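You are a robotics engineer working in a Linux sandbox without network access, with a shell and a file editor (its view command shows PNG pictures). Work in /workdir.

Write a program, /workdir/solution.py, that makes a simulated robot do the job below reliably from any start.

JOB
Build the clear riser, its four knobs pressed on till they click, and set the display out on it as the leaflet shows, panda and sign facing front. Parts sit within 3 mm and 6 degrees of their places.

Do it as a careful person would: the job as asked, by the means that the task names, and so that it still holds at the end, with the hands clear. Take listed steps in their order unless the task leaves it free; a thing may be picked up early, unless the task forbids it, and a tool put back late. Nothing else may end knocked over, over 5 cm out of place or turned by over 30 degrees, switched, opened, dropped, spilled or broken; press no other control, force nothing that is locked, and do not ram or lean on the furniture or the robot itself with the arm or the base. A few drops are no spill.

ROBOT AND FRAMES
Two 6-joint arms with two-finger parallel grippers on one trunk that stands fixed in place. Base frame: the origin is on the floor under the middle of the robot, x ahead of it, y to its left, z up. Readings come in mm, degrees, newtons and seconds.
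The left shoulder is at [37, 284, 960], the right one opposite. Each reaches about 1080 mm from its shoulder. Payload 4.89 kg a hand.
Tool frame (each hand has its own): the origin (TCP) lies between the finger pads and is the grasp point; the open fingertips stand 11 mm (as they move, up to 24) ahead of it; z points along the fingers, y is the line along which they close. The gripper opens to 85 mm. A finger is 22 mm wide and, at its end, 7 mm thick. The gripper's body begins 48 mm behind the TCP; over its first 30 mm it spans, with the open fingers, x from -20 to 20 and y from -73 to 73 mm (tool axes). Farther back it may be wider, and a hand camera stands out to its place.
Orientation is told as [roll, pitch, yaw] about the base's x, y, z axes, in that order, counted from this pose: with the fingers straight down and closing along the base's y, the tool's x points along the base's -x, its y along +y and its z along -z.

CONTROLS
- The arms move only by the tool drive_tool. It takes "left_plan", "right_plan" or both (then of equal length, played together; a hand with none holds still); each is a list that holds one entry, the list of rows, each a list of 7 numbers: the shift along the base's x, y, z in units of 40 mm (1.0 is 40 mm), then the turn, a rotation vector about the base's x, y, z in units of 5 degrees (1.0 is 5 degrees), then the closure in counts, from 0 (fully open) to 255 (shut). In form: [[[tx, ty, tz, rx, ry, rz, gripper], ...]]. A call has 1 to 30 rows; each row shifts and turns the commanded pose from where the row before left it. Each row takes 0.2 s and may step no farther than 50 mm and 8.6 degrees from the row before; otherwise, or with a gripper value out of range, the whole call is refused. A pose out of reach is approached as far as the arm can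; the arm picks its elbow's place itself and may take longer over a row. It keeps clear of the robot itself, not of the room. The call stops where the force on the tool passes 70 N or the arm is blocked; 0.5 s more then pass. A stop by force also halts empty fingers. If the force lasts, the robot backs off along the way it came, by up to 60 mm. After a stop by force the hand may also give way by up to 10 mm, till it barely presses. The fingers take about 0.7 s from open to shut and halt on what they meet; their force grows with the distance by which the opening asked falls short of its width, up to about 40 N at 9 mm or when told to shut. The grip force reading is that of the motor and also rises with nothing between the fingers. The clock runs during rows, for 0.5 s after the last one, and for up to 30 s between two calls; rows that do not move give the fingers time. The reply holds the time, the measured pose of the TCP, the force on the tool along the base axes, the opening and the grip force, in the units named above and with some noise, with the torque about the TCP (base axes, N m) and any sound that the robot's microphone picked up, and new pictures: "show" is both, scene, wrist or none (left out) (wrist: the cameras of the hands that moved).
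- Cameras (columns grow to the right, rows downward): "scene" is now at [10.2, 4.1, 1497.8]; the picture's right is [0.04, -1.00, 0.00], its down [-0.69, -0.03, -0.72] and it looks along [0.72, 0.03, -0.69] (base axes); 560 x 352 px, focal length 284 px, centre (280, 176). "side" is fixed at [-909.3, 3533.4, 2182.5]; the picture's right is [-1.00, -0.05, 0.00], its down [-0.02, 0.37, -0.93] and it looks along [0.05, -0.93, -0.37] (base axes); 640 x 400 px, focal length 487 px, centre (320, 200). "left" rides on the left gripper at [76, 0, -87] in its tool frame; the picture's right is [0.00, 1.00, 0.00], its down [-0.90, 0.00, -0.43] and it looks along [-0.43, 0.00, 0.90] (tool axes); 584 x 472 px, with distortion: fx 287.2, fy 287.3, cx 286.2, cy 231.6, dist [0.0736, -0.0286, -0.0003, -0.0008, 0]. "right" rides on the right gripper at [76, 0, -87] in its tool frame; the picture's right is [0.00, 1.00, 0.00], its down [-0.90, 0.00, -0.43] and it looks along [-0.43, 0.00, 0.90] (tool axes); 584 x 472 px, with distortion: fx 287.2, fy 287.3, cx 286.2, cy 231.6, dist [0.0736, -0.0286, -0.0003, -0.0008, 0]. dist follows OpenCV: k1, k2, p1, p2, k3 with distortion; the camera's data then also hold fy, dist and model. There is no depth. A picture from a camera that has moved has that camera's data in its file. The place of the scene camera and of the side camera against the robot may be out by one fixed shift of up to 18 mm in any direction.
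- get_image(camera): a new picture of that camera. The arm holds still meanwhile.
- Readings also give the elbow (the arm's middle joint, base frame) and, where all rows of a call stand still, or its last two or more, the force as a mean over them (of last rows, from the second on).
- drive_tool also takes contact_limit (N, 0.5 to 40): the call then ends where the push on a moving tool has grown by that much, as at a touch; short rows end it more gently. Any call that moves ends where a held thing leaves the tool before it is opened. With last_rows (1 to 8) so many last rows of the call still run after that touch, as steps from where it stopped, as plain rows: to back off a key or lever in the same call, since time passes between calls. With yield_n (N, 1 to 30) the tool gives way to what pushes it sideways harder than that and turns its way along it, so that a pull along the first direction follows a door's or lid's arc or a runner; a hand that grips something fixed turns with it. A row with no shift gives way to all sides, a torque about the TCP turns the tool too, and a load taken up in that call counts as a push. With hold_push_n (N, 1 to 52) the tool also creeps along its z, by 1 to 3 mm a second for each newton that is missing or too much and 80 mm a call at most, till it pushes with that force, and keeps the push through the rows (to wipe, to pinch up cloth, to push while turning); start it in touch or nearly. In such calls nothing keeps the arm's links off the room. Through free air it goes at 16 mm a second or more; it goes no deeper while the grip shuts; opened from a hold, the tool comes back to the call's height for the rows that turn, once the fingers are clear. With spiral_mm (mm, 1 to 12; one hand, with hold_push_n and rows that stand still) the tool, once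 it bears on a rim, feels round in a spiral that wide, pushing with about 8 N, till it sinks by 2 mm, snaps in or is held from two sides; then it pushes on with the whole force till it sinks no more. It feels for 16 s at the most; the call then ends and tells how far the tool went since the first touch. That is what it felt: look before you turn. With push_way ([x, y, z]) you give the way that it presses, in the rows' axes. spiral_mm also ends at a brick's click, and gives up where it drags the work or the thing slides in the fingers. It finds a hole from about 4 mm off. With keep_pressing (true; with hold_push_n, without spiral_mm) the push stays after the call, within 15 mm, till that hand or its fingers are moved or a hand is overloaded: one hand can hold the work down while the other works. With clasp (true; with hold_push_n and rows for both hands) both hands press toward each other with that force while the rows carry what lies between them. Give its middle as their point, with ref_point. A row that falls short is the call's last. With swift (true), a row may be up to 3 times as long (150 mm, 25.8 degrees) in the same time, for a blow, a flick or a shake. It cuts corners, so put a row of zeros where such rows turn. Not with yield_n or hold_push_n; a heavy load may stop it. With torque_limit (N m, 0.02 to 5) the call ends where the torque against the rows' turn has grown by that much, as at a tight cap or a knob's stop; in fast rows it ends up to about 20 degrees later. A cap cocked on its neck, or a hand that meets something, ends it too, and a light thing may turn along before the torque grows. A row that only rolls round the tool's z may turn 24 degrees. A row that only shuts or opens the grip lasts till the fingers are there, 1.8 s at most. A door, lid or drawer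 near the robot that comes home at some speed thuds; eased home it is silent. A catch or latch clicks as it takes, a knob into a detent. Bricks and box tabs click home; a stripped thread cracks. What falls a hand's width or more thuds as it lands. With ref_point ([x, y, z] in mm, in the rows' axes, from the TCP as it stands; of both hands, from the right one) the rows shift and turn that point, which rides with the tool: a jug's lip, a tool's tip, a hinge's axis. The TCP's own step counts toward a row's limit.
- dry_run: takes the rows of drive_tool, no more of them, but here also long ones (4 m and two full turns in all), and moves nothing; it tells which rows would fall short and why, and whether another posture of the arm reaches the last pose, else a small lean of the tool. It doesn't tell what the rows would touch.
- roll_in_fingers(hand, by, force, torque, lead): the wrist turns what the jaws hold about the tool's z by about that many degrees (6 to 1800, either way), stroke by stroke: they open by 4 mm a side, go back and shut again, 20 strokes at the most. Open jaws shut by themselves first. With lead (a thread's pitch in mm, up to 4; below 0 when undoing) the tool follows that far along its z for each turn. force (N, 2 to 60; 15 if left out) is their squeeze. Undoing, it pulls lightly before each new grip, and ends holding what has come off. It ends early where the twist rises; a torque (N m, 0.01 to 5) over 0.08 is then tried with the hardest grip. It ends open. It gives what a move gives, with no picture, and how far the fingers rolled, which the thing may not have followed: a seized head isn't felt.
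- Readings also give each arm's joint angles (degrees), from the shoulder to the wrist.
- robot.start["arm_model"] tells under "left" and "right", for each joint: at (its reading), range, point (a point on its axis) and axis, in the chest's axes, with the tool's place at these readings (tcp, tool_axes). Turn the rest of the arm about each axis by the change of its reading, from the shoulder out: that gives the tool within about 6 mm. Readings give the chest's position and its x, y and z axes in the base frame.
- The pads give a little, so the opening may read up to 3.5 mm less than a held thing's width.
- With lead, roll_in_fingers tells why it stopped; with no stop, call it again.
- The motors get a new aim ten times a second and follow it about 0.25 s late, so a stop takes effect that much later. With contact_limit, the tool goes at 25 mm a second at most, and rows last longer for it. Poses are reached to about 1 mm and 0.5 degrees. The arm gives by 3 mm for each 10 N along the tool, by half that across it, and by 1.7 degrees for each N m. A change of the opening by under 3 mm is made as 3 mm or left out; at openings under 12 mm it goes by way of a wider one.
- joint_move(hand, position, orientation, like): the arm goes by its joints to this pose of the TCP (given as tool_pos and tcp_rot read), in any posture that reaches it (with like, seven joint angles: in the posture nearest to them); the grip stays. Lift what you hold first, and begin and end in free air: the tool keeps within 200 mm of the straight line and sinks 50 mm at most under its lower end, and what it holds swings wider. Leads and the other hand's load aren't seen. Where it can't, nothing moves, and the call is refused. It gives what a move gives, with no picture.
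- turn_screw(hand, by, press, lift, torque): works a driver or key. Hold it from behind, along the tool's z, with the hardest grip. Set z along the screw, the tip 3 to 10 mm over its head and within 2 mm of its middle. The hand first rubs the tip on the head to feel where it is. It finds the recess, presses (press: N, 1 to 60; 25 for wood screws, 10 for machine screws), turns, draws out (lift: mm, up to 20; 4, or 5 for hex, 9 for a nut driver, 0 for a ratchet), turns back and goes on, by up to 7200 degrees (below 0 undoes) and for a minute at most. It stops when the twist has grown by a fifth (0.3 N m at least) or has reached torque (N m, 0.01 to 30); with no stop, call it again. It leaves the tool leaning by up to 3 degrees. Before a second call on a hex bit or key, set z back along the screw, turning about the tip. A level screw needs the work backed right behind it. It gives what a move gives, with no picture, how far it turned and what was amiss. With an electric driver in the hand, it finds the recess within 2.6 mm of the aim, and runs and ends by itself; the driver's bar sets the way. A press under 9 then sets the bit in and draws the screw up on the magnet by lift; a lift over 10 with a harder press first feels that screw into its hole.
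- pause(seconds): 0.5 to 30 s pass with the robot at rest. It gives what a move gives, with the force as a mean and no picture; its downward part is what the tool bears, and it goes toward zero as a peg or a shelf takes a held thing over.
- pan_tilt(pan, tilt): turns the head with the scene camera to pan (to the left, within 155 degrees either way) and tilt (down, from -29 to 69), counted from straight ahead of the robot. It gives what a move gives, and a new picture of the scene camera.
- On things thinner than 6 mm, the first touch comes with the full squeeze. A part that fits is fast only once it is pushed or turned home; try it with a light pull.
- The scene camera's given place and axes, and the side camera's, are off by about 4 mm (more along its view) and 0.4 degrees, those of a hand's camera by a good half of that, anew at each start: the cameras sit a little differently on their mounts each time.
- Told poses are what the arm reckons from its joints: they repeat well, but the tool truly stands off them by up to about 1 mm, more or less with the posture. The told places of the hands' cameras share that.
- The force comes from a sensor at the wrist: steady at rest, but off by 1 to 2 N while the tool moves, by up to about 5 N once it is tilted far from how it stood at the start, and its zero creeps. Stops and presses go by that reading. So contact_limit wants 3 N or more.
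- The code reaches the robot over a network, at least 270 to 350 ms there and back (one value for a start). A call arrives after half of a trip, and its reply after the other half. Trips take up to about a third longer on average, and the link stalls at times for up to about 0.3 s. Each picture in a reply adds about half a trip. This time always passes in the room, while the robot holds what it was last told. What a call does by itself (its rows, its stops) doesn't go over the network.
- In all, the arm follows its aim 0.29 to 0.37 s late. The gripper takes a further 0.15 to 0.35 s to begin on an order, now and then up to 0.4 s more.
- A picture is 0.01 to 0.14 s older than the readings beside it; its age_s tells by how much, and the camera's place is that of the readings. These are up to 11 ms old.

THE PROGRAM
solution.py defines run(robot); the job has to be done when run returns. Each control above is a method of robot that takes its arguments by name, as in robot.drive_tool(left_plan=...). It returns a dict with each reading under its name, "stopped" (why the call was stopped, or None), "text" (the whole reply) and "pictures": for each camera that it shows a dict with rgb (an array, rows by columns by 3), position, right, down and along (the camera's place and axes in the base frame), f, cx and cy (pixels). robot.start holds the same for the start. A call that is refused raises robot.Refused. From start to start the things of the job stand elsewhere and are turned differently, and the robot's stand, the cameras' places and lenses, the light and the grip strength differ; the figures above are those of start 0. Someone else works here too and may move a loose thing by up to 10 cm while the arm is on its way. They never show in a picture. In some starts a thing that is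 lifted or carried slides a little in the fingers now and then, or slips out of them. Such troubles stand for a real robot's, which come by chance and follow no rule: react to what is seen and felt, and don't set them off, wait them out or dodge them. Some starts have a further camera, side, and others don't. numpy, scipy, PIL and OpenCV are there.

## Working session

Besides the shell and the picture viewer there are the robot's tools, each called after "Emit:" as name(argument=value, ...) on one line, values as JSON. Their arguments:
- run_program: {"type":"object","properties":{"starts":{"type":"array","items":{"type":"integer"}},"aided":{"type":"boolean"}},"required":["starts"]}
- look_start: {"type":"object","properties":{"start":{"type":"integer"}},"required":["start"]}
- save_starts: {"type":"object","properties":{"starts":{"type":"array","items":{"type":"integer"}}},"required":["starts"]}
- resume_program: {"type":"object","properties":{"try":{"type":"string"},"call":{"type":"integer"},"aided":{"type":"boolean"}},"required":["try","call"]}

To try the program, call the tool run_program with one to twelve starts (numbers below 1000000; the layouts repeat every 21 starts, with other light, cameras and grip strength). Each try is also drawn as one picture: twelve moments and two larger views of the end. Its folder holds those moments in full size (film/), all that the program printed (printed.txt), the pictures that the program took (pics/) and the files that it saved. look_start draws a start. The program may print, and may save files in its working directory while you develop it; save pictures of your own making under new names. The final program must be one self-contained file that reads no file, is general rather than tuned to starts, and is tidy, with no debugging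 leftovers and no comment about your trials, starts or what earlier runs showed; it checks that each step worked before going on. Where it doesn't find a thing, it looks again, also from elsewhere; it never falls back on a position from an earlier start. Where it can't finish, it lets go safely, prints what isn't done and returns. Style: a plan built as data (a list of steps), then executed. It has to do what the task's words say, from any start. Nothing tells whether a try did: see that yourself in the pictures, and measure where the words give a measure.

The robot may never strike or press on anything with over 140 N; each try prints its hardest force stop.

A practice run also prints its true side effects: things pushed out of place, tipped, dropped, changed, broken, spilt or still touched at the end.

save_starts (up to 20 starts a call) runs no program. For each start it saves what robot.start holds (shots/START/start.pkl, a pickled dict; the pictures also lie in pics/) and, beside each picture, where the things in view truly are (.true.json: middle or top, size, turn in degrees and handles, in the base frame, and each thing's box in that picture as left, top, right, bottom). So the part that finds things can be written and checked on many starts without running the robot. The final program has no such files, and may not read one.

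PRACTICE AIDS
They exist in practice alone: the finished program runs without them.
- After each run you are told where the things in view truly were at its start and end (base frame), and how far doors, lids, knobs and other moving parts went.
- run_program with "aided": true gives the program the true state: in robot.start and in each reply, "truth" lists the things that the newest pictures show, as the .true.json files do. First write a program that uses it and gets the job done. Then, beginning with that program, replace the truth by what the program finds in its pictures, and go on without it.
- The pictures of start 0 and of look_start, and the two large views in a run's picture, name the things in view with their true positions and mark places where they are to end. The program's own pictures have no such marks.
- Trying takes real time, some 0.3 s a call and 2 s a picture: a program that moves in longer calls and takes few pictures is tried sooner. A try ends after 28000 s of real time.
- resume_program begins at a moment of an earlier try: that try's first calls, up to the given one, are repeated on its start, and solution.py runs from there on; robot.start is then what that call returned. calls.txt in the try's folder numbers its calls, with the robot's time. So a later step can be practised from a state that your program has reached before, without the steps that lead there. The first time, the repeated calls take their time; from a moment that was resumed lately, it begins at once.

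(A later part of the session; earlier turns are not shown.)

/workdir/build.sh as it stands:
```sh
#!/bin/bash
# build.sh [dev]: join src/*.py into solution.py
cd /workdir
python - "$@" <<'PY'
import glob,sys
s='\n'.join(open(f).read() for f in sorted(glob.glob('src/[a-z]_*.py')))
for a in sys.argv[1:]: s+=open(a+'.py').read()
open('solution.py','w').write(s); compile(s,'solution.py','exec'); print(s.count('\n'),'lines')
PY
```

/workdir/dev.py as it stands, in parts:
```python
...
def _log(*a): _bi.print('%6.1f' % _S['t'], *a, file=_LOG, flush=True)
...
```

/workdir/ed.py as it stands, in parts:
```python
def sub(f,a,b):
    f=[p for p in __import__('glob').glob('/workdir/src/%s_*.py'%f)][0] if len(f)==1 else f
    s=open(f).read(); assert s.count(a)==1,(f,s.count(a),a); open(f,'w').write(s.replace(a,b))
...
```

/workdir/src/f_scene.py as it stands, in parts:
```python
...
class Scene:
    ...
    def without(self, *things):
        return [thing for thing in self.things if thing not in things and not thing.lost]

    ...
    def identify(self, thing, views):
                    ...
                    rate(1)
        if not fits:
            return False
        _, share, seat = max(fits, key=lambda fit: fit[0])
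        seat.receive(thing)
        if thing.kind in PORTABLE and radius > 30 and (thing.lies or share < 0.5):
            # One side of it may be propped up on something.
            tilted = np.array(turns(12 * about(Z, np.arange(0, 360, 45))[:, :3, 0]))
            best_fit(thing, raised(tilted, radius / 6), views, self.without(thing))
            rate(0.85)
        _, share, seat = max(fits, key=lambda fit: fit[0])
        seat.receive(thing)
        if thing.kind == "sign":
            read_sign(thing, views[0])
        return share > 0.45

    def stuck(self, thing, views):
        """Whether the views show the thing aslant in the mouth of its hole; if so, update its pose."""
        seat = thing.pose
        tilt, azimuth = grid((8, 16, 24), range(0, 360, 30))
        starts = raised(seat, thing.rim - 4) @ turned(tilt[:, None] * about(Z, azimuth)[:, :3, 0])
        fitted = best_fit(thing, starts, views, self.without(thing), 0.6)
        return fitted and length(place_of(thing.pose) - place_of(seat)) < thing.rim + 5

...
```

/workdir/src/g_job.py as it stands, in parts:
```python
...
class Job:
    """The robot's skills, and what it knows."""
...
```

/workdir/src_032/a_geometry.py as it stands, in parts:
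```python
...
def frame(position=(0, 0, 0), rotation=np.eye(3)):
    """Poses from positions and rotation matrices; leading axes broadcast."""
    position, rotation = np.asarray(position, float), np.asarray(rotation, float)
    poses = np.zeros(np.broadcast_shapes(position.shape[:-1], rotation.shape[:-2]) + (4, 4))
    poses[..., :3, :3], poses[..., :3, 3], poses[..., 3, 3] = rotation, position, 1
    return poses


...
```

```bash
cd /workdir && cat src/c_vision.py
```

```text
# -------------------------------------------------------------------------------------- vision

# Ranges of hue, saturation and value, in a picture balanced so that the table is (1, 1, 1).
COLOURS = {
    "table": ((-60, 300), (0, 0.14), (0.4, 1.7)),
    "wood": ((22, 37), (0.33, 0.8), (0.25, 1.9)),
    "yellow": ((38, 58), (0.4, 1), (0.5, 9)),
    "orange": ((9, 27), (0.55, 1), (0.5, 9)),
    "blue": ((205, 238), (0.28, 1), (0.25, 9)),
    "green": ((140, 200), (0.14, 1), (0.08, 0.9)),
    "red": ((-14, 12), (0.4, 1), (0.15, 1.4)),
    "foil": ((105, 153), (0.55, 1), (0.1, 9)),
    "lawn": ((58, 110), (0.3, 1), (0.12, 1.3)),
    "purple": ((-75, 20), (0.13, 0.6), (0.15, 1.1)),
    "brass": ((34, 60), (0.45, 1), (0.15, 9)),
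    "rim": ((18, 42), (0.25, 1), (0.5, 9)),
    "paper": ((25, 70), (0.055, 0.32), (0.5, 9)),
    "label": ((25, 60), (0.15, 0.62), (0.4, 9)),
    "glare": ((-60, 300), (0, 0.2), (1.5, 9)),
    "black": ((-60, 300), (0, 1), (0, 0.4)),
    "gleam": ((-60, 300), (0, 0.4), (0.8, 9)),
    "line": ((-60, 300), (0, 0.5), (0.5, 9)),
}
BITS = {name: 1 << i for i, name in enumerate(COLOURS)}
HIDDEN = 1 << len(COLOURS)


def bits_of(part):
    return sum(BITS[name] for name in part.colour.split())


def square(size):
    return np.ones((size, size), np.uint8)


def backdrop(image, size):
    """The image without its bright streaks and specks that are narrower than so many pixels."""
    return cv2.morphologyEx(image, cv2.MORPH_OPEN, square(size))


@dataclass
class Lens:
    """Corrections to a hand camera: shift (3), turn (3), focal length in percent; table colour."""
    error: np.ndarray = field(default_factory=lambda: np.zeros(7))
    grey: np.ndarray = None


class View:
    """One picture of a hand camera, with the pose of the tool that took it."""

    def __init__(self, picture, lens, tool, opening):
        self.picture, self.lens, self.tool, self.opening = picture, lens, tool, opening
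        self.rgb = cv2.GaussianBlur(picture["rgb"].astype(np.float32), (0, 0), 0.7)
        self.size = np.array(self.rgb.shape[1::-1])
        left, _, right = np.linalg.svd([picture[axis] for axis in ("right", "down", "along")])
        self.told = frame(picture["position"], (left @ right).T)
        self.correct()

    def correct(self):
        self.camera = nudged(self.told, self.lens.error[:6])
        self.eye = place_of(self.camera)

    def project(self, points):
        """Pixel positions of points; those behind the camera land far outside the picture."""
        picture, local = self.picture, (points - self.eye) @ self.camera[:3, :3]
        x, y = (local[..., i] / np.maximum(local[..., 2], 1) for i in (0, 1))
        k1, k2, p1, p2, k3 = picture["dist"]
        r = np.minimum(x * x + y * y, 2)
        gain, zoom = 1 + r * (k1 + r * (k2 + r * k3)), 1 + self.lens.error[6] / 100
        u = (x * gain + 2 * p1 * x * y + p2 * (r + 2 * x * x)) * picture["f"] * zoom
        v = (y * gain + 2 * p2 * x * y + p1 * (r + 2 * y * y)) * picture["fy"] * zoom
        return np.stack([u + picture["cx"] - 0.5, v + picture["cy"] - 0.5], -1)

    def lookup(self, image, pixels):
        """The nearest pixels' values; what lies outside gets the value of the border."""
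        index = np.clip(pixels + 0.5, 0, self.size - 1).astype(np.int32)
        return image[index[..., 1], index[..., 0]]

    def cover(self, mask, pose, part):
        points = apply(pose, part.points)
        points = points[(points - self.eye) @ self.camera[:3, 2] > 10]
        if len(points):
            corners = self.project(points).round().astype(np.int32)
            cv2.fillConvexPoly(mask, cv2.convexHull(corners), 1)

    @cached_property
    def own_hand(self):
        mask = np.zeros(self.rgb.shape[:2], np.uint8)
        mask[[0, -1]] = mask[:, [0, -1]] = 1
        for part in finger_parts(self.opening) + [PALM]:
            self.cover(mask, self.tool, part)
        return mask

    def hidden(self, others=(), thing=None):
        """The pixels that show the hand, or other things that may hide the thing or pass for it."""
        mask = self.own_hand.copy()
        for other in others:
            hides = {"solid": True, "print": True, "line": other.rides_on(thing),
                     "support": thing and thing.shape.radius > 90 and not thing.rides_on(other)}
            for part in other.shape.parts:
                if hides.get(part.role):
                    self.cover(mask, other.pose, part)
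        return cv2.dilate(mask, square(5)) > 0

    def behind(self, other, thing):
        """Whether a small thing stands wholly beyond another one."""
        far, near = (length(apply(item.pose, item.shape.points)[:, :2] - self.eye[:2])
                     for item in (other, thing))
        return other.kind in PORTABLE and far.min() > near.max()

    @cached_property
    def colours(self):
        """For each pixel, the bits of all the colours that it might be."""
        balanced = (self.rgb / self.lens.grey).astype(np.float32)
        hue, saturation, value = cv2.split(cv2.cvtColor(balanced, cv2.COLOR_RGB2HSV))
        grey = balanced.mean(-1)
        also = {"line": grey > 1.1 * backdrop(grey, 7) + 0.02,
                "gleam": grey > 1.3 * backdrop(grey, 13),
                "rim": saturation > backdrop(saturation, 13) + 0.17}
        bits = np.zeros(hue.shape, np.int32)
        for name, (hues, saturations, values) in COLOURS.items():
            match = ((hue - hues[0]) % 360 <= hues[1] - hues[0]) & also.get(name, True)
            match &= (saturation >= saturations[0]) & (saturation <= saturations[1])
            match &= (value >= values[0]) & (value <= values[1])
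            if name in also:
                match = cv2.dilate(match.astype(np.uint8), square(9 if name == "gleam" else 3)) > 0
            bits[match] |= BITS[name]
        return bits


def table_grid(spacing):
    """Points on the part of the table plane that the arms reach."""
    x, y = np.meshgrid(np.arange(520, 1160, spacing), np.arange(-700, 780, spacing), indexing="ij")
    return np.stack([x, y, np.full(x.shape, TABLE)], -1)


def balance(views):
    """The colour of the table, which fills most of these views of one camera."""
    points = table_grid(10)[10:-12, 30:-30].reshape(-1, 3)
    seen = np.vstack([view.lookup(view.rgb, pixels)[~view.lookup(view.hidden(), pixels)]
                      for view in views for pixels in [view.project(points)]])
    grey = np.median(seen[seen.min(1) > 0.7 * seen.max(1)], axis=0)
    for _ in range(3):
        grey = np.median(seen[(seen / grey).min(1) > 0.88 * (seen / grey).max(1)], axis=0)
    return grey


def table_outline(views):
    """The four corners of the stretch of table top that the views show."""
    points = table_grid(3)
    votes = sum(np.where(view.lookup(view.colours, pixels) & BITS["table"], 1, -1)
                * ~view.lookup(view.hidden(), pixels)
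                for view in views for pixels in [view.project(points)])
    bare = backdrop((votes > 0).astype(np.uint8), 7)
    _, labels, stats, _ = cv2.connectedComponentsWithStats(bare)
    top = points[labels == 1 + stats[1:, cv2.CC_STAT_AREA].argmax()]
    return cv2.boxPoints(cv2.minAreaRect(top[:, :2].astype(np.float32)))


def sky():
    """Directions spread evenly over the upper half of a sphere."""
    height, angle = (np.arange(130) + 0.5) / 130, np.arange(130) * np.pi * (3 - 5 ** 0.5)
    return np.c_[np.c_[np.cos(angle), np.sin(angle)] * np.sqrt(1 - height ** 2)[:, None], height]


SKY = sky()


@cache
def template(shape, rest):
    """The shape resting on level ground: its pose, sample points on its surface and on rings
    around it, their colours, which are on the surface, and their weights from each direction."""
    pose = shape.resting(rest)
    points, normals, bits = shape.samples
    body = apply(pose, shape.points)
    corners = body[ConvexHull(body[:, :2]).vertices] * (1, 1, 0)
    ring = trace(corners, length(corners - np.roll(corners, 1, 0)).sum() / 40)
    outward = np.cross(np.roll(ring, -1, 0) - np.roll(ring, 1, 0), Z)
    ring += outward / length(outward)[:, None] * (5 + shape.radius / 25)
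    ring = np.vstack([ring, ring + min(body[:, 2].max(), 90) * Z]) if shape.solids else ring[:0]
    ways = SKY @ pose[:3, :3]
    weights, ring_weights = (ways @ normals.T).clip(min=0), np.ones((len(ways), len(ring)))
    for part in shape.solids:
        weights *= ~part.crossed(points, ways[:, None], 0, 1e3)
        ring_weights *= ~part.crossed(apply(inverse(pose), ring), ways[:, None], -1e3, 1e3)
    return (pose, np.vstack([apply(pose, points), ring]),
            np.r_[bits, np.full(len(ring), bits_of(shape.parts[0]))],
            np.arange(len(points) + len(ring)) < len(points), np.c_[weights, ring_weights])


class Matcher:
    """Tells how well the colours in some views agree with a shape at rest on given spots.

    The surface has to show its colours, and the rings around it other ones."""

    def __init__(self, thing, views, others, rest):
        self.shape, self.views = thing.shape, views
        self.rest, *self.samples, self.weights = template(thing.shape, rest)
        self.images = [np.where(view.hidden(others, thing), HIDDEN, view.colours) for view in views]

    def tally(self, poses, stride=1):
        """Summed over the views: how much is in sight and how much of that disagrees,
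        each for the surface and for the rings."""
        points, bits, surface = (column[::stride] for column in self.samples)
        world = apply(poses, points).astype(np.float32)
        middle = apply(poses, [points.mean(0)])[..., 0, :]
        groups = np.c_[surface, ~surface] / len(points)
        sight, wrong = np.zeros((2,) + poses.shape[:-2] + (2,))
        for view, image in zip(self.views, self.images):
            way = np.einsum("...i,...ij->...j", view.eye - middle, poses[..., :3, :3])
            found = view.lookup(image, view.project(world))
            weight = self.weights[:, ::stride][(way @ SKY.T).argmax(-1)] * (found != HIDDEN)
            sight += weight @ groups
            wrong += (weight * ((found & bits > 0) != surface)) @ groups
        return sight, wrong

    def score(self, poses, stride=1):
        sight, wrong = self.tally(poses, stride)
        return 0.6 * sight[..., 0] - wrong[..., 0] - wrong[..., 1]

    def likeness(self, pose, least=0.01):
        """The share of the surface that agrees, less what the rings speak against it;
        0 if too little is in sight."""
        sight, wrong = self.tally(pose)
        return 1 - (wrong[0] + wrong[1]) / sight[0] if sight[0] > least else 0

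    def coverage(self, spot):
        """How well the shape's silhouettes and the patches of its colour coincide, from 0 to 1."""
        main, counts = self.shape.parts[0], np.zeros(3)
        for view, image in zip(self.views, self.images):
            drawn = np.zeros(image.shape, np.uint8)
            view.cover(drawn, spot @ self.rest, main)
            patch = cv2.dilate(np.uint8(image & bits_of(main) > 0), square(3))
            window = (cv2.dilate(drawn, square(15)) > 0) & (image != HIDDEN)
            counts += np.bincount((drawn + patch)[window], minlength=3)
        return counts[2] / max(counts[1:].sum(), 1)

    def climb(self, pose, step, turn):
        """The best pose nearby on the same level."""
        while step > 0.4:
            dx, dy, yaw = grid([0, -step, step], [0, -step, step], np.unique([0, -turn, turn]))
            poses = np.vstack([pose[None], pose @ level(dx, dy, 0, yaw)])
            best = self.score(poses).round(9).argmax()
            pose = poses[best]
            if best == 0:
                step, turn = step / 2, turn / 2
        return pose

    def search(self, spots, allowed, step):
        """The best pose, at any yaw, on a grid of spots; None if the colour is nowhere."""
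        main = self.shape.parts[0]
        height = apply(self.rest, main.points)[:, 2].mean()
        hits = sum(view.lookup(image, view.project(spots + height * Z)) & bits_of(main) > 0
                   for view, image in zip(self.views, self.images))
        hits = cv2.GaussianBlur(hits * allowed * 1.0, (0, 0), self.shape.radius / step / 2.5)
        likely = allowed & (hits > 0.15 * hits.max())
        spots = spots[likely][np.argsort(-hits[likely])[:2000]]
        if len(spots) == 0:
            return None
        repeat = self.shape.repeat if abs(self.rest[2, 2]) > 0.99 else 360
        turn = min(np.degrees(step / self.shape.radius) * 1.5, 20) if repeat > 15 else 0
        poses = frame(spots)[:, None] @ about(Z, np.arange(0, repeat, turn or repeat))
        poses = poses.reshape(-1, 4, 4)
        for stride, keep in ((13, 4000), (3, 300), (1, 4)):
            scores = np.concatenate([self.score(poses[i:i + 5000], stride)
                                     for i in range(0, len(poses), 5000)])
            poses = poses[np.argsort(-scores)[:keep]]
        return max((self.climb(pose, step / 2, turn / 2) for pose in poses), key=self.score)


def contour(view, things):
    """Points on the outlines of the things as the view sees them, the outlines' normals in the
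    picture, and which of the points are on printed lines."""
    found = []
    for thing in things:
        eye = apply(inverse(thing.pose), [view.eye])[0]
        for part in thing.shape.parts:
            if part.role in ("clear", "floor"):
                continue
            first, second = part.silhouette(eye)
            ray = (first + second) / 2 - eye
            spans = view.picture["f"] * length(np.cross(second - first, ray)) / length(ray) ** 2
            edge, share = spread_over(spans, np.clip(spans.sum() / 150, 2.5, 8))
            way = (second - first)[edge]
            points = first[edge] + share * way
            found.append((apply(thing.pose, points),
                          apply(thing.pose, points + way / length(way)[:, None]),
                          np.full(len(points), part.role == "line")))
    points, onward, is_line = (np.concatenate(column) for column in zip(*found))
    seen = np.ones(len(points), bool)
    for thing in things:
        local = apply(inverse(thing.pose), np.vstack([view.eye, points]))
        for solid in thing.shape.solids:
            seen &= ~solid.crossed(local[0], local[1:] - local[0], 0, 1)
    way = view.project(onward[seen]) - view.project(points[seen])
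    return points[seen], way[:, ::-1] * (1, -1) / (length(way)[:, None] + 1e-9), is_line[seen]


def edges(view, things, hidden, reach):
    """Outline points of the things, the pixels of the edges found near them, and their normals."""
    points, across, is_line = contour(view, things)
    pixels = view.project(points)
    offsets = np.arange(-reach - 4, reach + 4.01, 0.25)
    probes = (pixels[:, None] + offsets[:, None] * across[:, None]).astype(np.float32)
    profile = cv2.remap(view.rgb, probes[..., 0], probes[..., 1], cv2.INTER_CUBIC)

    def at(shift):
        return profile[:, 16 + shift:len(offsets) - 16 + shift]

    ridge = np.minimum(length(at(0) - at(-14)), length(at(0) - at(14)))
    ridge *= at(0)[..., 0] > at(-14)[..., 0] / 2 + at(14)[..., 0] / 2
    strength = np.where(is_line[:, None], ridge, length(at(3) - at(-3)))
    sharp = np.where(is_line[:, None], length(2 * at(0) - at(-9) - at(9)), strength)
    rows, last = np.arange(len(points)), strength.shape[1] - 3
    peak = (strength * (1 - 0.3 * (offsets[16:-16] / reach) ** 2)).argmax(1).clip(2, last)
    for _ in range(4):
        peak = (peak + np.argmax([sharp[rows, peak + i] for i in (-1, 0, 1)], 0) - 1).clip(2, last)
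    low, middle, high = (sharp[rows, peak + i] for i in (-2, 0, 2))
    bend = np.minimum(low - 2 * middle + high, -1e-6)
    shift = offsets[16:-16][peak] + np.clip(0.25 * (low - high) / bend, -0.3, 0.3)
    found = pixels + shift[:, None] * across
    good = (strength[rows, peak] > 6) & (abs(shift) < reach - 0.6)
    good &= ~view.lookup(hidden, pixels) & ~view.lookup(hidden, found)
    return points[good], found[good], across[good]


def misfit(view, points, found, across):
    return ((view.project(points) - found) * across).sum(-1)


def refine(things, views, others, spread, reaches=(5, 3, 2, 2)):
    """Move the first thing, which bears the rest, so that all outlines meet the edges in the views.

    `spread` tells how far it may be off along and about the base's axes; 0 holds that motion
    fixed. Returns how many outline points then lie on an edge, and what share that is of those
    in sight."""
    spread = np.array(spread, float)
    free = spread > 0
    masks = [view.hidden([other for other in others if not view.behind(other, things[0])], things[0])
             for view in views]
    start, middle = things[0].pose, things[0].centre

    def motion(values):
        change = np.zeros(6)
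        change[free] = values * spread[free]
        return nudged(frame(), change, middle)

    values = np.zeros(free.sum())
    for reach in reaches:
        sightings = [edges(view, things, mask, reach) for view, mask in zip(views, masks)]
        undo = inverse(motion(values))

        def residuals(trial):
            moved = motion(trial) @ undo
            return np.concatenate([misfit(view, apply(moved, points), *rest)
                                   for view, (points, *rest) in zip(views, sightings)])

        values = least_squares(lambda trial: np.r_[residuals(trial), trial * reach / 4], values,
                               loss="cauchy", f_scale=reach / 4, max_nfev=12).x
        things[0].pose = motion(values) @ start
    agreeing = (abs(residuals(values)) < 0.8).sum()
    in_sight = sum((~view.lookup(mask, view.project(contour(view, things)[0]))).sum()
                   for view, mask in zip(views, masks))
    return agreeing, agreeing / max(in_sight, 1)


def best_fit(thing, starts, views, others, least=0.5, spread=(3, 3, 4, 3, 3, 3)):
    """Refine a thing from several starts; it takes the best pose if that fits well enough."""
    expected, fits = thing.pose, []
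    for thing.pose in starts:
        fits.append((*refine([thing], views, others, spread, (8, 5, 3, 2)), thing.pose))
    _, share, pose = max(fits, key=lambda fit: fit[0])
    thing.pose = pose if share > least else expected
    return share > least


def read_sign(sign, view):
    """Of the four poses in which the sign has the same outline, take the one that its lettering
    tells: the headline is at the top of its front, and its foot and its back are plain."""
    def lettered(low, high):
        x, z = grid(np.arange(-25, 25), np.arange(low, high))
        pixels = view.project(apply(sign.pose, np.c_[x, np.full(len(x), -2), z]))
        dark, light = np.percentile(view.lookup(view.rgb, pixels)[:, 1], (25, 92))
        return light > 1.5 * dark

    if apply(inverse(sign.pose), [view.eye])[0, 1] > 0:
        sign.pose = sign.pose @ about(Z, 180)
    if not lettered(44, 53):
        turn = (0, 180, 0) if lettered(30, 40) else (0, 0, 180)
        sign.pose = nudged(sign.pose, [0, 0, 0, *turn], sign.shape.middle)


def read_post(post, views, others):
    """Fit a lying post by its gleam, for it mirrors the table and its outline hardly shows. Its
    peg is the end that gleams farther beyond the shoulder. Tells whether it is a post at all."""
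    sights = [np.float32(~view.hidden(others, post)) for view in views]
    shades = [np.log(view.rgb.mean(-1) + 8) for view in views]
    gleams = [cv2.GaussianBlur((shade - backdrop(shade, 25) - 0.3) * sight, (0, 0), 2)
              for shade, sight in zip(shades, sights)]

    def seen(images, poses, points):
        pixels = [view.project(apply(poses, points)).T[::-1] for view in views]
        return np.array([map_coordinates(*pair, order=1).T for pair in zip(images, pixels)])

    def shine(poses, along=np.linspace(-53, 53, 23), most=np.inf):
        line = np.c_[np.where(abs(along) < 42, -3.7, -1.8), 0 * along, along]
        return seen(gleams, poses, line).clip(max=most).mean((0, 2))

    def steps(poses, radius, along):
        angles, out = np.radians(np.arange(-45, 46, 10)), 0.8 * np.sign(along) * Z
        arc = np.c_[-radius * np.cos(angles), radius * np.sin(angles), 0 * angles + along]
        fall = seen(shades, poses, arc - out) - seen(shades, poses, arc + out)
        return fall * seen(sights, poses, arc)

    # These poses lie in the middle of its barrel, with z along it and -x upward.
    middle = frame(55.5 * Z)
    pose, propped = post.pose @ middle, True
    for count, step in ((7, 2), (2, 0.7)):
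        span = np.arange(-count, count + 1) * step
        side, turn, up, tilt = grid(span, span, *[1.5 * span if propped else 0] * 2)
        poses = pose @ level(-up, side, 0) @ turned(np.c_[turn, tilt, 0 * up])
        best = (shine(poses) - 0.003 * (abs(up) + abs(tilt))).argmax()
        pose, propped = poses[best], up[best] or tilt[best]
    poses = pose @ level(0, 0, np.arange(-30, 30, 0.1))
    inside, beyond = np.r_[-54:-44, 45:55], np.r_[-63:-57, 58:64]
    best = (shine(poses, inside, 0.1) - shine(poses, beyond, 0.1)).argmax()
    poses = poses[max(best - 50, 0):best + 50]
    tips = sum(steps(poses, 3.6, end).clip(min=0).mean((0, 2)) for end in (-55.5, 55.5))
    shoulders = sum(abs(steps(poses, 7.5, end)).mean((0, 2)) for end in (-42.5, 42.5))
    shoulders *= abs(np.arange(len(poses)) - tips.argmax()) < 18
    pose = poses[shoulders.argmax()] @ about(X, 180 * (tips.argmax() < shoulders.argmax()))
    post.pose = pose @ inverse(middle)
    return min(tips.max(), shoulders.max()) > 0.12 and shine(pose[None])[0] > 0.1


def calibrate(deck, views, others):
    """Fit the errors of one camera, and the deck's pose, to the deck's outlines in its views.
    Returns how many points of the outlines then lie on an edge."""
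    start, lens = deck.pose, views[0].lens
    spread = np.array([30, 30, 10, 2, 2, 2, 0.3, 0.3, 0.3, 0.7])
    values = np.r_[0, 0, 0, lens.error] / spread

    def adopt(trial):
        (x, y, yaw), lens.error = np.split(trial * spread, [3])
        deck.pose = start @ level(x, y, 0, yaw)
        for view in views:
            view.correct()

    for reach in (9, 6, 4, 2.5, 2):
        sightings = [edges(view, [deck], view.hidden(others), reach) for view in views]
        undo = inverse(deck.pose)

        def residuals(trial):
            adopt(trial)
            return np.concatenate([misfit(view, apply(deck.pose @ undo, points), *rest)
                                   for view, (points, *rest) in zip(views, sightings)]
                                  + [trial * reach / 8] * 8)

        values = least_squares(residuals, values, loss="cauchy", f_scale=reach / 5, max_nfev=25).x
        adopt(values)
    return (abs(residuals(values)) < 0.5).sum()
```

```bash
cd /workdir && cat src/d_space.py; cat dev.py
```

```text
# ------------------------------------------------------------------------ reach and free space

DOWN = frame(rotation=np.diag([-1.0, 1, -1]))


def tool_pose(position, angles):
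    return frame(position, Rotation.from_euler("xyz", angles, degrees=True).as_matrix()) @ DOWN


def posture(side, tools):
    """For poses of the left (1) or right (-1) tool: the reach that the arm has to spare,
    the roll of its last joint, and the level direction in which it points."""
    mirror = np.array([1, side, 1])
    x, z = tools[..., :3, 0] * mirror, tools[..., :3, 2] * mirror
    wrist = place_of(tools) * mirror - 242 * z - (60, 420, 960)
    pan = np.arctan2(wrist[..., 1], wrist[..., 0]) + np.arcsin(134 / length(wrist[..., :2]))
    ahead = np.stack([np.cos(pan), np.sin(pan), 0 * pan], -1)
    link = np.cross(z, np.cross(Z, ahead))
    link /= length(link)[..., None]
    spare = 817 - np.sqrt(length(wrist - 100 * link) ** 2 - 134 ** 2)
    roll = np.degrees(np.arctan2(-(x * np.cross(link, z)).sum(-1), -(x * link).sum(-1)))
    return spare, roll, ahead * mirror


def within_reach(side, tools):
    """The poses, drawn toward the shoulder where the arm would not get there."""
    for _ in range(2):
        spare, _, ahead = posture(side, tools)
        tools = frame(ahead * np.minimum(spare - 4, 0)[..., None]) @ tools
    return tools


def blend(side, start, goal):
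    """Closely spaced tool poses from start to goal that turn the way the wrist can."""
    ends = []
    for pose in (start, goal):
        angles = Rotation.from_matrix((pose @ DOWN)[:3, :3]).as_euler("xyz", degrees=True)
        ahead = posture(side, pose)[2]
        pan = np.degrees(np.arctan2(ahead[1], ahead[0]))
        ends.append(np.r_[place_of(pose), angles[:2], pan + wrap(angles[2] - pan)])
    change = ends[1] - ends[0]
    rows = int(np.ceil(max(length(change[:3]) / 24, length(change[3:]) / 7, 1)))
    values = np.linspace(*ends, 4 * rows + 1)
    return tool_pose(values[:, :3], values[:, 3:])


def skin(parts, spacing, margin=0):
    """Points all over the parts; a fourth column holds the margin to be kept around each."""
    dense = np.vstack([part.points for part in parts] + [part.surface(3000)[0] for part in parts])
    points = dense[np.unique((dense / spacing).round(), axis=0, return_index=True)[1]]
    return np.c_[points, np.full(len(points), margin)]


@cache
def gripper_skin(opening):
    fingers = finger_parts(opening)
    corners = np.vstack([part.points * (across, 1, 1) for part in fingers[:4] for across in (0, 1)])
    return np.vstack([np.pad(corners, ((0, 0), (0, 1))), skin(fingers[:4], 6),
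                      skin(fingers[4:] + [PALM], 13, 2), skin(WRIST, 22, 6), skin([FOREARM], 45, 12)])


@cache
def thing_skin(shape):
    return skin(shape.parts, np.clip(shape.radius / 5, 6, 16))


class Relief:
    """The height of the things over each millimetre of the table, widened by even margins."""
    CORNER, SIZE, UNIT = np.array([450, -800]), np.array([850, 1700]), 0.01

    def __init__(self, things):
        self.heights = np.zeros((15, *self.SIZE), np.uint16)
        for part in [part.moved(thing.pose) for thing in things for part in thing.shape.parts
                     if part.role not in ("print", "line")]:
            corners = self.cells(part.points)
            low, high = corners.min(0), corners.max(0) + 1
            inside = np.zeros(high - low, np.uint8)
            cv2.fillConvexPoly(inside, cv2.convexHull(corners - low)[..., ::-1].copy(), 1)
            cells = np.argwhere(inside) + low
            roofs = part.planes[part.planes[:, 2] > 0.1]
            top = (-((cells + self.CORNER) @ roofs[:, :2].T + roofs[:, 3]) / roofs[:, 2]).min(-1)
            top = (top.clip(max=part.points[:, 2].max()) - TABLE).clip(0, 600) / self.UNIT
            where = (0, *cells.T)
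            self.heights[where] = np.maximum(self.heights[where], top.round())
        cross = cv2.getStructuringElement(cv2.MORPH_CROSS, (3, 3))
        for narrow, wide in zip(self.heights, self.heights[1:]):
            wide[:] = cv2.dilate(cv2.dilate(narrow, cross), square(3))

    def cells(self, points):
        return np.clip(points[..., :2] - self.CORNER + 0.5, 0, self.SIZE - 1).astype(np.int32)

    def overlap(self, poses, body, margin):
        """How far a body in each of these poses would have to rise to clear everything."""
        widths, rises = (body[:, 3].astype(int) + margin) // 2, []
        for batch in np.array_split(poses, len(poses) // 100 + 1):
            world = apply(batch, body[:, :3])
            x, y = np.moveaxis(self.cells(world), -1, 0)
            rises.append((TABLE + self.UNIT * self.heights[widths, x, y] - world[..., 2]).max(-1))
        return np.concatenate(rises)

    def crowding(self, poses, body):
        """A cost for the poses that grows as the room around the body shrinks."""
        cost, free = np.full(len(poses), np.inf), np.arange(len(poses))
        for margin, price in ((0, 9), (2, 2), (4, 0.7), (6, 0.25), (10, 0)):
            free = free[self.overlap(poses[free], body, margin) < -0.4]
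            cost[free] = price
        return cost

    def route(self, side, start, goal, body, gap):
        """Poses that lead straight up from start and then, `gap` above all things, over goal."""
        poses = blend(side, start, goal)
        poses[:, 2, 3] = min(start[2, 3], goal[2, 3])
        for _ in range(2):
            rise = self.overlap(poses, body, 14) + gap
            rise[-1] = max(rise[-1], goal[2, 3] - poses[-1, 2, 3])
            rise[0] = max(rise[0], start[2, 3] - poses[0, 2, 3])
            apart = abs(np.subtract.outer(*[np.arange(len(poses))] * 2))
            heights = (poses[:, 2, 3] + rise.clip(min=0) - 8 * (apart - 4).clip(min=0)).max(1)
            poses[:, 2, 3] = heights
            poses = within_reach(side, poses)
        return [poses[0], *poses[::4]]


# -------------------------------------------------------------------------------------- grasps

@dataclass(frozen=True)
class Handle:
    """Two opposite faces of a thing that the fingers can pinch."""
    width: float
    depths: tuple           # heights for the fingers' lowest corner, the best first
    azimuths: tuple = (0,)  # at 0 the fingers close along the thing's y
    at: tuple = (0, 0)
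    shifts: tuple = (0,)    # along the faces
    squeeze: float = 12     # by how much the opening asked falls short of the width
    gap: float = 7          # by how much the fingers open to let go
    lean: float = 55        # the most that the tool may lean along the faces
    hover: float = 0        # how far over its seat the thing is let go, where the fingers lack room
    cost: float = 0
    rest: str = "upright"   # how the thing rests in the frame that all this is given in


HANDLES = {
    "plinth": [Handle(36.5, (8.5,), (90, 270), (-20, -60), lean=15),
               Handle(36.5, (8.5,), (90, 270), (-90, -60), lean=15, cost=1),
               Handle(15, (21.5,), (0, 180), SLOT, (0, -25, 25), cost=8)],
    "deck": [Handle(4, (DECK_TOP + 1.2,), (0, 180), (0, 55.5), lean=25)],
    "post": [Handle(15, (50, 60, 70))],
    "sign": [Handle(4, (18, 30), (0, 180))],
    "knob": [Handle(19.8, (2, 4), squeeze=3)],
    "dish": [Handle(55.6, (1.5, 5), (90,), shifts=(0, -15, 15), squeeze=4),
             Handle(3, (DISH_FLOOR + 2,), (90, 270), (26, 0), (0, -15, 15), gap=5, cost=6),
             Handle(3, (DISH_FLOOR + 2,), (0, 180), (0, 49.3), gap=5, cost=9)],
    "panda": [Handle(49, (10.5,), (30, 210), (2, -3.4), lean=30),       # across a leg and its back
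              Handle(49, (10.5,), (150, 330), (-2, -3.4), lean=30), Handle(43, (23, 34), (90, 270))],
    "truffle": [Handle(21.4, (3,), squeeze=2.5), Handle(21.4, (3,), squeeze=2.5, hover=7.5, cost=2),
                Handle(20.8, (10.5,), squeeze=3.5, lean=25, hover=0.3, cost=10)],
    **{f"{colour} tin": [Handle(36.4, (17, 26, 36))] for colour in SOCKETS},
    **{f"{colour} tub": [Handle(46, (44, 48, 60), (0,), shifts=(0, -16, 16), squeeze=6),
                         Handle(57.6, (44, 48, 60), (90,), shifts=(0, -11, 11), squeeze=6)]
       for colour in ("green", "red")},
}
KNOB_TOP = Handle(0, (18,))


@cache
def handles(kind, rest):
    """The usual handles of an upright thing; else those across its middle, as it lies."""
    if rest == "upright":
        return HANDLES[kind]
    body = apply(SHAPES[kind].resting(rest), skin(SHAPES[kind].parts, 0.3)[:, :3])
    height = body[:, 2].max()
    depths = (0.5 if height < 10 else 1.2, *[depth for depth in (8, 20) if depth < height / 2 - 4])
    found = []
    for azimuths, (along, across) in {(0, 180): body.T[:2], (90, 270): body.T[1::-1]}.items():
        width, slack = np.ptp(across[abs(along) < 11]), max(np.ptp(along) / 2 - 40, 2)
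        if width < OPEN - 4:
            found.append(Handle(width, depths, azimuths, shifts=(0, -slack, slack), rest=rest,
                                squeeze=HANDLES[kind][0].squeeze + 1))
    return found


@cache
def grasps(shape, handle):
    """Tool poses in the thing's frame, one row for each turn after which the thing looks the
    same again, and a cost for each column."""
    leans = np.arange(-handle.lean, handle.lean + 1, 5)
    azimuth, depth, shift, lean, centred = grid(handle.azimuths, handle.depths, handle.shifts,
                                                leans, (0, 1))
    corner = -11 * np.clip(lean / 35, -1, 1) * (1 - centred)
    height = depth + (11 - abs(corner)) * abs(np.sin(np.radians(lean)))
    poses = (inverse(shape.resting(handle.rest)) @ level(*handle.at, height, azimuth)
             @ level(shift, 0, 0) @ about(Y, lean) @ DOWN
             @ level(-corner, 0, -fingertip(handle.width)))
    rank = (depth[:, None] == handle.depths).argmax(1)
    cost = handle.cost + 1.5 * rank + 2 * (shift != 0) + 3 * centred
    keep = (centred == 0) | (abs(lean) >= 35)
    knuckles = skin(finger_parts(handle.width - 3)[4:] + [PALM], 5)[:, :3]
    keep[keep] = [not any(solid.contains(apply(pose, knuckles)).any() for solid in shape.solids)
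                  for pose in poses[keep]]
    return about(Z, np.arange(0, 360, shape.repeat))[:, None] @ poses[keep], cost[keep]


def effort(side, tools, relief, opening):
    """A cost for working at each of the tool poses, infinite where the arm cannot."""
    spare, roll, _ = posture(side, raised(tools, 20))
    lean = tilt_of(tools @ DOWN)
    cost = (lean / 22) ** 2 + (roll / 125) ** 4 + ((25 - spare).clip(min=0) / 10) ** 2
    cost += 1.5 * (-tools[..., 2, 0]).clip(min=0) + 30 * tools[..., 2, 1] ** 2
    possible = (spare > 3) & (abs(roll) < 169) & (lean < 58) & (abs(tools[..., 2, 1]) < 0.3)
    cost[possible] += relief.crowding(tools[possible], gripper_skin(round(opening)))
    return np.where(possible, cost, np.inf), roll


@dataclass
class Move:
    """A way to take a thing and to bring it to a goal."""
    cost: float
    side: int
    handle: Handle
    opening: float
    grasp: np.ndarray       # the tool's pose in the thing's frame
    spin: np.ndarray        # which of the goal's equal turns the thing ends in


def choose_move(thing, goal, before, after, choices):
    """The cheapest move, given the relief when it is taken and when it is let go; or None.
    For a thing that the fingers keep missing, the choice is varied."""
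    moves = []
    for side, handle in product((1, -1), choices):
        poses, cost = grasps(thing.shape, handle)
        cost = cost + np.random.default_rng(thing.misses).random(len(cost)) * (thing.misses > 1) * 4
        leave, last_roll = effort(side, raised(goal, handle.hover) @ poses, after,
                                  min(handle.width + handle.gap, OPEN))
        if np.isinf(leave).all():
            continue
        useful = np.isfinite(leave).any(0)
        poses, cost, leave, last_roll = (a[..., useful, :, :] if a.ndim > 2 else a[..., useful]
                                         for a in (poses, cost, leave, last_roll))
        for gap, price in ((15, 0), (handle.gap, 3)):
            opening = min(handle.width + gap, OPEN)
            take, first_roll = effort(side, thing.pose @ poses, before, opening)
            total = take[:, None] + leave + abs(first_roll[:, None] - last_roll) / 150 + cost
            first, last, column = np.unravel_index(total.argmin(), total.shape)
            moves.append(Move(total.min() + price, side, handle, opening, poses[first, column],
                              poses[last, column] @ inverse(poses[first, column])))
            if total.min() < 6:
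                break
    return min((move for move in moves if np.isfinite(move.cost)), key=lambda move: move.cost,
               default=None)


# ======================= development hook (not part of the final program)
import pickle as _pk, time as _time, traceback as _tb, builtins as _bi, os as _os
np.set_printoptions(precision=1, suppress=True, linewidth=220)
_LOG = open('log.txt', 'w'); _S = dict(n=0, t=0, pic=0, job=None, truth=[], hist=[])
def _log(*a): _bi.print('%6.1f' % _S['t'], *a, file=_LOG, flush=True)
def print(*a): _log('PRINT', *a); _S['hist'].append(' '.join(map(str, a))[:110])
_NAMES = {'sign in holder': 'sign', 'holder': 'rest', 'rack': 'block'}
def _err(thing):
    c = [o for o in _S['truth'] if _NAMES.get(thing.kind, thing.kind).split()[-1] in o['name']]
    if thing.kind != 'rack': c = [o for o in c if 'block' not in o['name'] and ('rest' not in o['name']) == (thing.kind != 'holder')]
    if not c: return 'no truth'
    m = apply(thing.pose, [thing.shape.middle if thing.kind != 'sign in holder' else (0, 0, 36)])[0]
    o = min(c, key=lambda o: length(o['centre'] - m)); r = thing.shape.repeat
    return 'err %s yaw %.1f tilt %.1f/%s' % (m - o['centre'], ((yaw_of(thing.pose) - o['yaw'] + r / 2) % r - r / 2) * (r > 15), tilt_of(thing.pose), o.get('tilt'))
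class _Spy:
    def __init__(s, r): s.r = r; s.start = r.start
    def __getattr__(s, name):
        def call(**kw):
            _S['n'] += 1
            if _S['n'] > _S.get('budget', 1100): raise RuntimeError('call budget')
            rep = getattr(s.r, name)(**kw)
            _S['t'] = rep.get('t', _S['t'])
            if name == 'get_image': _S['truth'] = rep.get('truth') or []
            elif name == 'drive_tool':
                h = 'left' if 'left_plan' in kw else 'right'; rows = np.array(kw[h + '_plan'][0])
                extra = [l for l in rep['text'].split('\n') if not l.startswith(('t:', 'left', 'right', 'chest', 'head'))]
                _log('  #%d' % _S['n'], h[0], len(rows), 'd', rows[:, :3].sum(0) * 40, 'g', int(rows[0, 6]), {k: v for k, v in kw.items() if 'plan' not in k and k != 'push_way'} or '',
                     '->', rep[h + '_tool_pos'], 'F', rep[h + '_contact_force'], 'w', rep[h + '_grip_width'], rep[h + '_grasp_force'], ' | '.join(extra).replace('the force on the tool changed by as much as was asked; the commanded pose now lies on the row\'s line, as far along as the tool got', 'TOUCH').replace(' (left hand)', '').replace(' (right hand)', '')[:300])
            return rep
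        return call
def _wrap(cls, name, after=None, before=None):
    f = getattr(cls, name)
    def g(*a, **k):
        t0 = _time.process_time()
        if before: before(*a, **k)
        r = f(*a, **k)
        if after: after(r, _time.process_time() - t0, *a, **k)
        return r
    setattr(cls, name, g)
def _state():
    j = _S['job']
    return [(t.kind, t.pose, j.scene.things.index(t.on) if t.on else None, t.rest, t.lost, (t.rim, t.measured, [(_ix(s.base), s.place, s.rim) for s in t.seats])) for t in j.scene.things]
def _ix(t): return _S['job'].scene.things.index(t) if t else None
def _looked(v, dt, hand):
    import sys
    _S['pic'] += 1; j = _S['job']; fr = sys._getframe(2); tag = fr.f_code.co_name
    while tag in ('view_from', 'look_around', 'glance') or '<' in tag: fr = fr.f_back; tag = fr.f_code.co_name
    name = 'p%03d_%s_%s' % (_S['pic'], tag, hand.name[0]); _log('  look', name, ('held ' + _err(hand.held)) if hand.held else '')
    p = dict(v.picture); p['rgb'] = cv2.imencode('.png', p['rgb'])[1]
    _pk.dump(dict(picture=p, tool=hand.tool, opening=hand.opening, error=hand.lens.error, grey=hand.lens.grey, truth=_S['truth'], things=_state(), step=_S.get('step'), call=_S['n'],
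                  sides=j.scene.sides if j.scene else None, held=j.scene.things.index(hand.held) if hand.held else None, grasp=hand.grasp, asked=hand.asked,
                  lenses={h.name[0]: (h.lens.error, h.lens.grey) for h in j.hands.values()}, placed={k: j.scene.things.index(t) for k, t in j.placed.items()},
                  handle=hand.handle and vars(hand.handle), clicked=[_ix(t) for t in j.clicked]), open(name + '.pkl', 'wb'))
_wrap(Hand, 'look', _looked)
_wrap(Matcher, 'likeness', lambda r, dt, m, *a: _S.update(like=r))
_wrap(Scene, 'sharpen', lambda r, dt, *a: _S.setdefault('fits', []).append(r))
_wrap(Scene, 'confirm', lambda r, dt, s, t, v: _log('  confirm', t.kind, r, 'n %d share %.2f like %.2f' % (*max(_S['fits'], key=lambda f: f[0]), _S.get('like', 0)), place_of(t.pose), '%.1f' % yaw_of(t.pose), _err(t)), lambda *a: _S.update(fits=[]))
_wrap(Scene, 'identify', lambda r, dt, s, t, *a: _log('  identify', t.kind, r, t.rest, place_of(t.pose), '%.1f' % yaw_of(t.pose), _err(t), '%.1fs' % dt))
_wrap(Scene, 'discover', lambda r, dt, s, t, *a, **k: _log('  discover', t.kind, r, t.rest, 'like %.2f' % _S.get('like', 0), place_of(t.pose), '%.1f' % yaw_of(t.pose), _err(t) if len(a) > 1 else '', '%.1fs' % dt))
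_refine = refine
def refine(things, views, others, spread, *a):
    p0 = things[0].pose; r = _refine(things, views, others, spread, *a)
    if spread[2]: _log('  refine', things[0].kind, 'n %d share %.2f' % r, 'change', place_of(things[0].pose) - place_of(p0), Rotation.from_matrix(things[0].pose[:3, :3] @ p0[:3, :3].T).as_rotvec(degrees=True), _err(things[0]))
    return r
def _planned(m, dt, j, t, goal, start=None):
    f = lambda T: 'lean %.0f roll %.0f spare %.0f' % (tilt_of(T @ DOWN), posture(m.side, T)[1], posture(m.side, T)[0])
    m and start is None and _log("  plan", t.kind, t.rest, place_of(t.pose), '->', place_of(goal), '%s c%.1f w%.0f o%.0f | %s | %s' % ('LR'[m.side < 0], m.cost, m.handle.width, m.opening, f(t.pose @ m.grasp), f(goal @ m.spin @ m.grasp)) if m else None, '%.1fs' % dt)
_wrap(Job, 'plan', _planned)
_wrap(Job, 'attempt', None, lambda j, s: (_S.update(job=j, step=s.title), _log('STEP', s.title, 'call', _S['n'])))
_calibrate = calibrate
def calibrate(*a):
    r = _calibrate(*a); _log('  calibrated %d' % r, np.round(a[1][0].lens.error, 2).tolist(), place_of(a[0].pose), '%.2f' % yaw_of(a[0].pose)); return r
_run = run
def run(robot):
    try: _run(_Spy(robot))
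    except Exception: _log(_tb.format_exc()); _bi.print(_tb.format_exc()[-160:])
    _log('END cpu %.0f' % _time.process_time(), 'calls', _S['n'], 'pics', _S['pic'])
    _pk.dump(_state(), open('end.pkl', 'wb')); _bi.print(len(_S['hist']) - 1, 'setbacks;', _S['hist'][-1:])
def _grade(T):
    get = lambda n: [o for o in T if n in o['name'] and 'block' not in o['name'] and 'rest' not in o['name']]
    pl = get('plinth')[0]; P = level(*pl['centre'][:2], 0, pl['yaw']); loc = lambda o: apply(inverse(P), [o['centre']])[0]
    d = lambda k: (MARKS[k][0], MARKS[k][1] + 35.5)
    want = [('post', (*a, 803), None) for a in POST_HOLES] + [('tin', (*a, 776.8), None) for a in SOCKETS.values()] + [('knob', (*a, 859), None) for a in POST_HOLES]
    pairs = [(np.array(w[:2]), min(get(n), key=lambda o: length(loc(o) - w))['centre'][:2]) for n, w, _ in want[:7] if get(n)]
    pairs = [(a, b) for a, b in pairs if length(apply(P, [(*a, 0)])[0, :2] - b) < 5]
    if len(pairs) > 2:
        f = least_squares(lambda v: np.concatenate([apply(P @ level(v[0], v[1], 0, v[2]), [(*a, 0)])[0, :2] - b for a, b in pairs] + [v * .2]), np.zeros(3)).x; P = P @ level(f[0], f[1], 0, f[2])
    want += [('sign', (*SLOT, 790), 360), ('deck', (0, 35.5, 860), 360), ('tub', (*d('green tub'), 894), 180), ('tub', (*d('red tub'), 894), 180), ('panda', (*d('panda'), 890), 360), ('dish', (*d('dish'), 860), 180)]
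    want += [('truffle', (d('dish')[0], d('dish')[1] + y, 863.8), None) for y in (29, 0, -29)]; out = []
    for n, w, rep in want:
        if not get(n): out.append(n + ' unseen'); continue
        o = min(get(n), key=lambda o: length(loc(o) - w)); e = loc(o) - w; y = ((o['yaw'] - yaw_of(P) + rep / 2) % rep - rep / 2) if rep else 0
        bad = length(e) > 3 or abs(y) > 6 or o.get('tilt', 0) > 6
        if bad or length(e) > 1.8 or abs(y) > 3: out.append('%s%s %s y%.0f t%s' % ('BAD ' * int(bad), n, e.round(1).tolist() if length(e) < 15 else 'far', y, o.get('tilt', 0)))
    return '; '.join(out) or 'all within 1.8'
_run2 = run
def run(robot):
    _run2(robot)
    T = robot.get_image(camera='scene').get('truth')
    if T: _pk.dump(T, open('endtruth.pkl', 'wb')); _log('PRINT GRADE', _grade(T))
```

```bash
cd /workdir && cat ed.py && ls *.py | tr '\n' ' ' && python - <<'E'
from ed import *
sub('f','self.without(thing), 0.6)','self.without(thing))')
E
cat > off.py <<'E'


# harness: aim every insertion off by 1.2-2.2 mm
_ins = Job.insert; _rng = np.random.default_rng()
def _off_insert(self, hand, goal, rim):
    a, r = _rng.uniform(0, 2 * np.pi), _rng.uniform(1.2, 2.2)
    _log('  OFFSET', hand.held.kind, '%.1f %.1f' % (r * np.cos(a), r * np.sin(a)))
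    _ins(self, hand, frame((r * np.cos(a), r * np.sin(a), 0)) @ goal, rim)
Job.insert = _off_insert
PLAN = PLAN[:[s.title for s in PLAN].index("measure the riser")] + PLAN[-1:]
E
./build.sh dev off
```

```text
def sub(f,a,b):
    f=[p for p in __import__('glob').glob('/workdir/src/%s_*.py'%f)][0] if len(f)==1 else f
    s=open(f).read(); assert s.count(a)==1,(f,s.count(a),a); open(f,'w').write(s.replace(a,b))
def between(f,a,z,b):
    """replace from a up to (not including) z"""
    f=[p for p in __import__('glob').glob('/workdir/src/%s_*.py'%f)][0] if len(f)==1 else f
    s=open(f).read(); assert s.count(a)==1,(f,s.count(a),a); i=s.index(a); j=s.index(z,i+1) if z else len(s); open(f,'w').write(s[:i]+b+s[j:])
ba.py ba2.py base.py dev.py drop.py dump.py e1.py e2.py ed.py ex.py f2.py f3.py f4.py fit.py fr.py kin.py lg.py m1.py m2.py m3.py meas.py mock.py mont.py ortho.py r1.py r2.py r3.py r4.py rs.py sh.py shp.py solution.py t1.py t10.py t11.py t12.py t13.py t14.py t15.py t16.py t17.py t18.py t19.py t2.py t20.py t21.py t22.py t23.py t24.py t25.py t26.py t27.py t28.py t29.py t3.py t30.py t31.py t32.py t33.py t34.py t35.py t36.py t37.py t38.py t39.py t4.py t40.py t41.py t42.py t43.py t44.py t45.py t46.py t47.py t48.py t49.py t5.py t50.py t51.py t52.py t53.py t54.py t55.py t56.py t57.py t58.py t59.py t6.py t60.py t61.py t7.py t8.py t9.py tumb.py tv.py x1.py x10.py x2.py x3.py x4.py x5.py x6.py x7.py x8.py x9.py 2171 lines
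```

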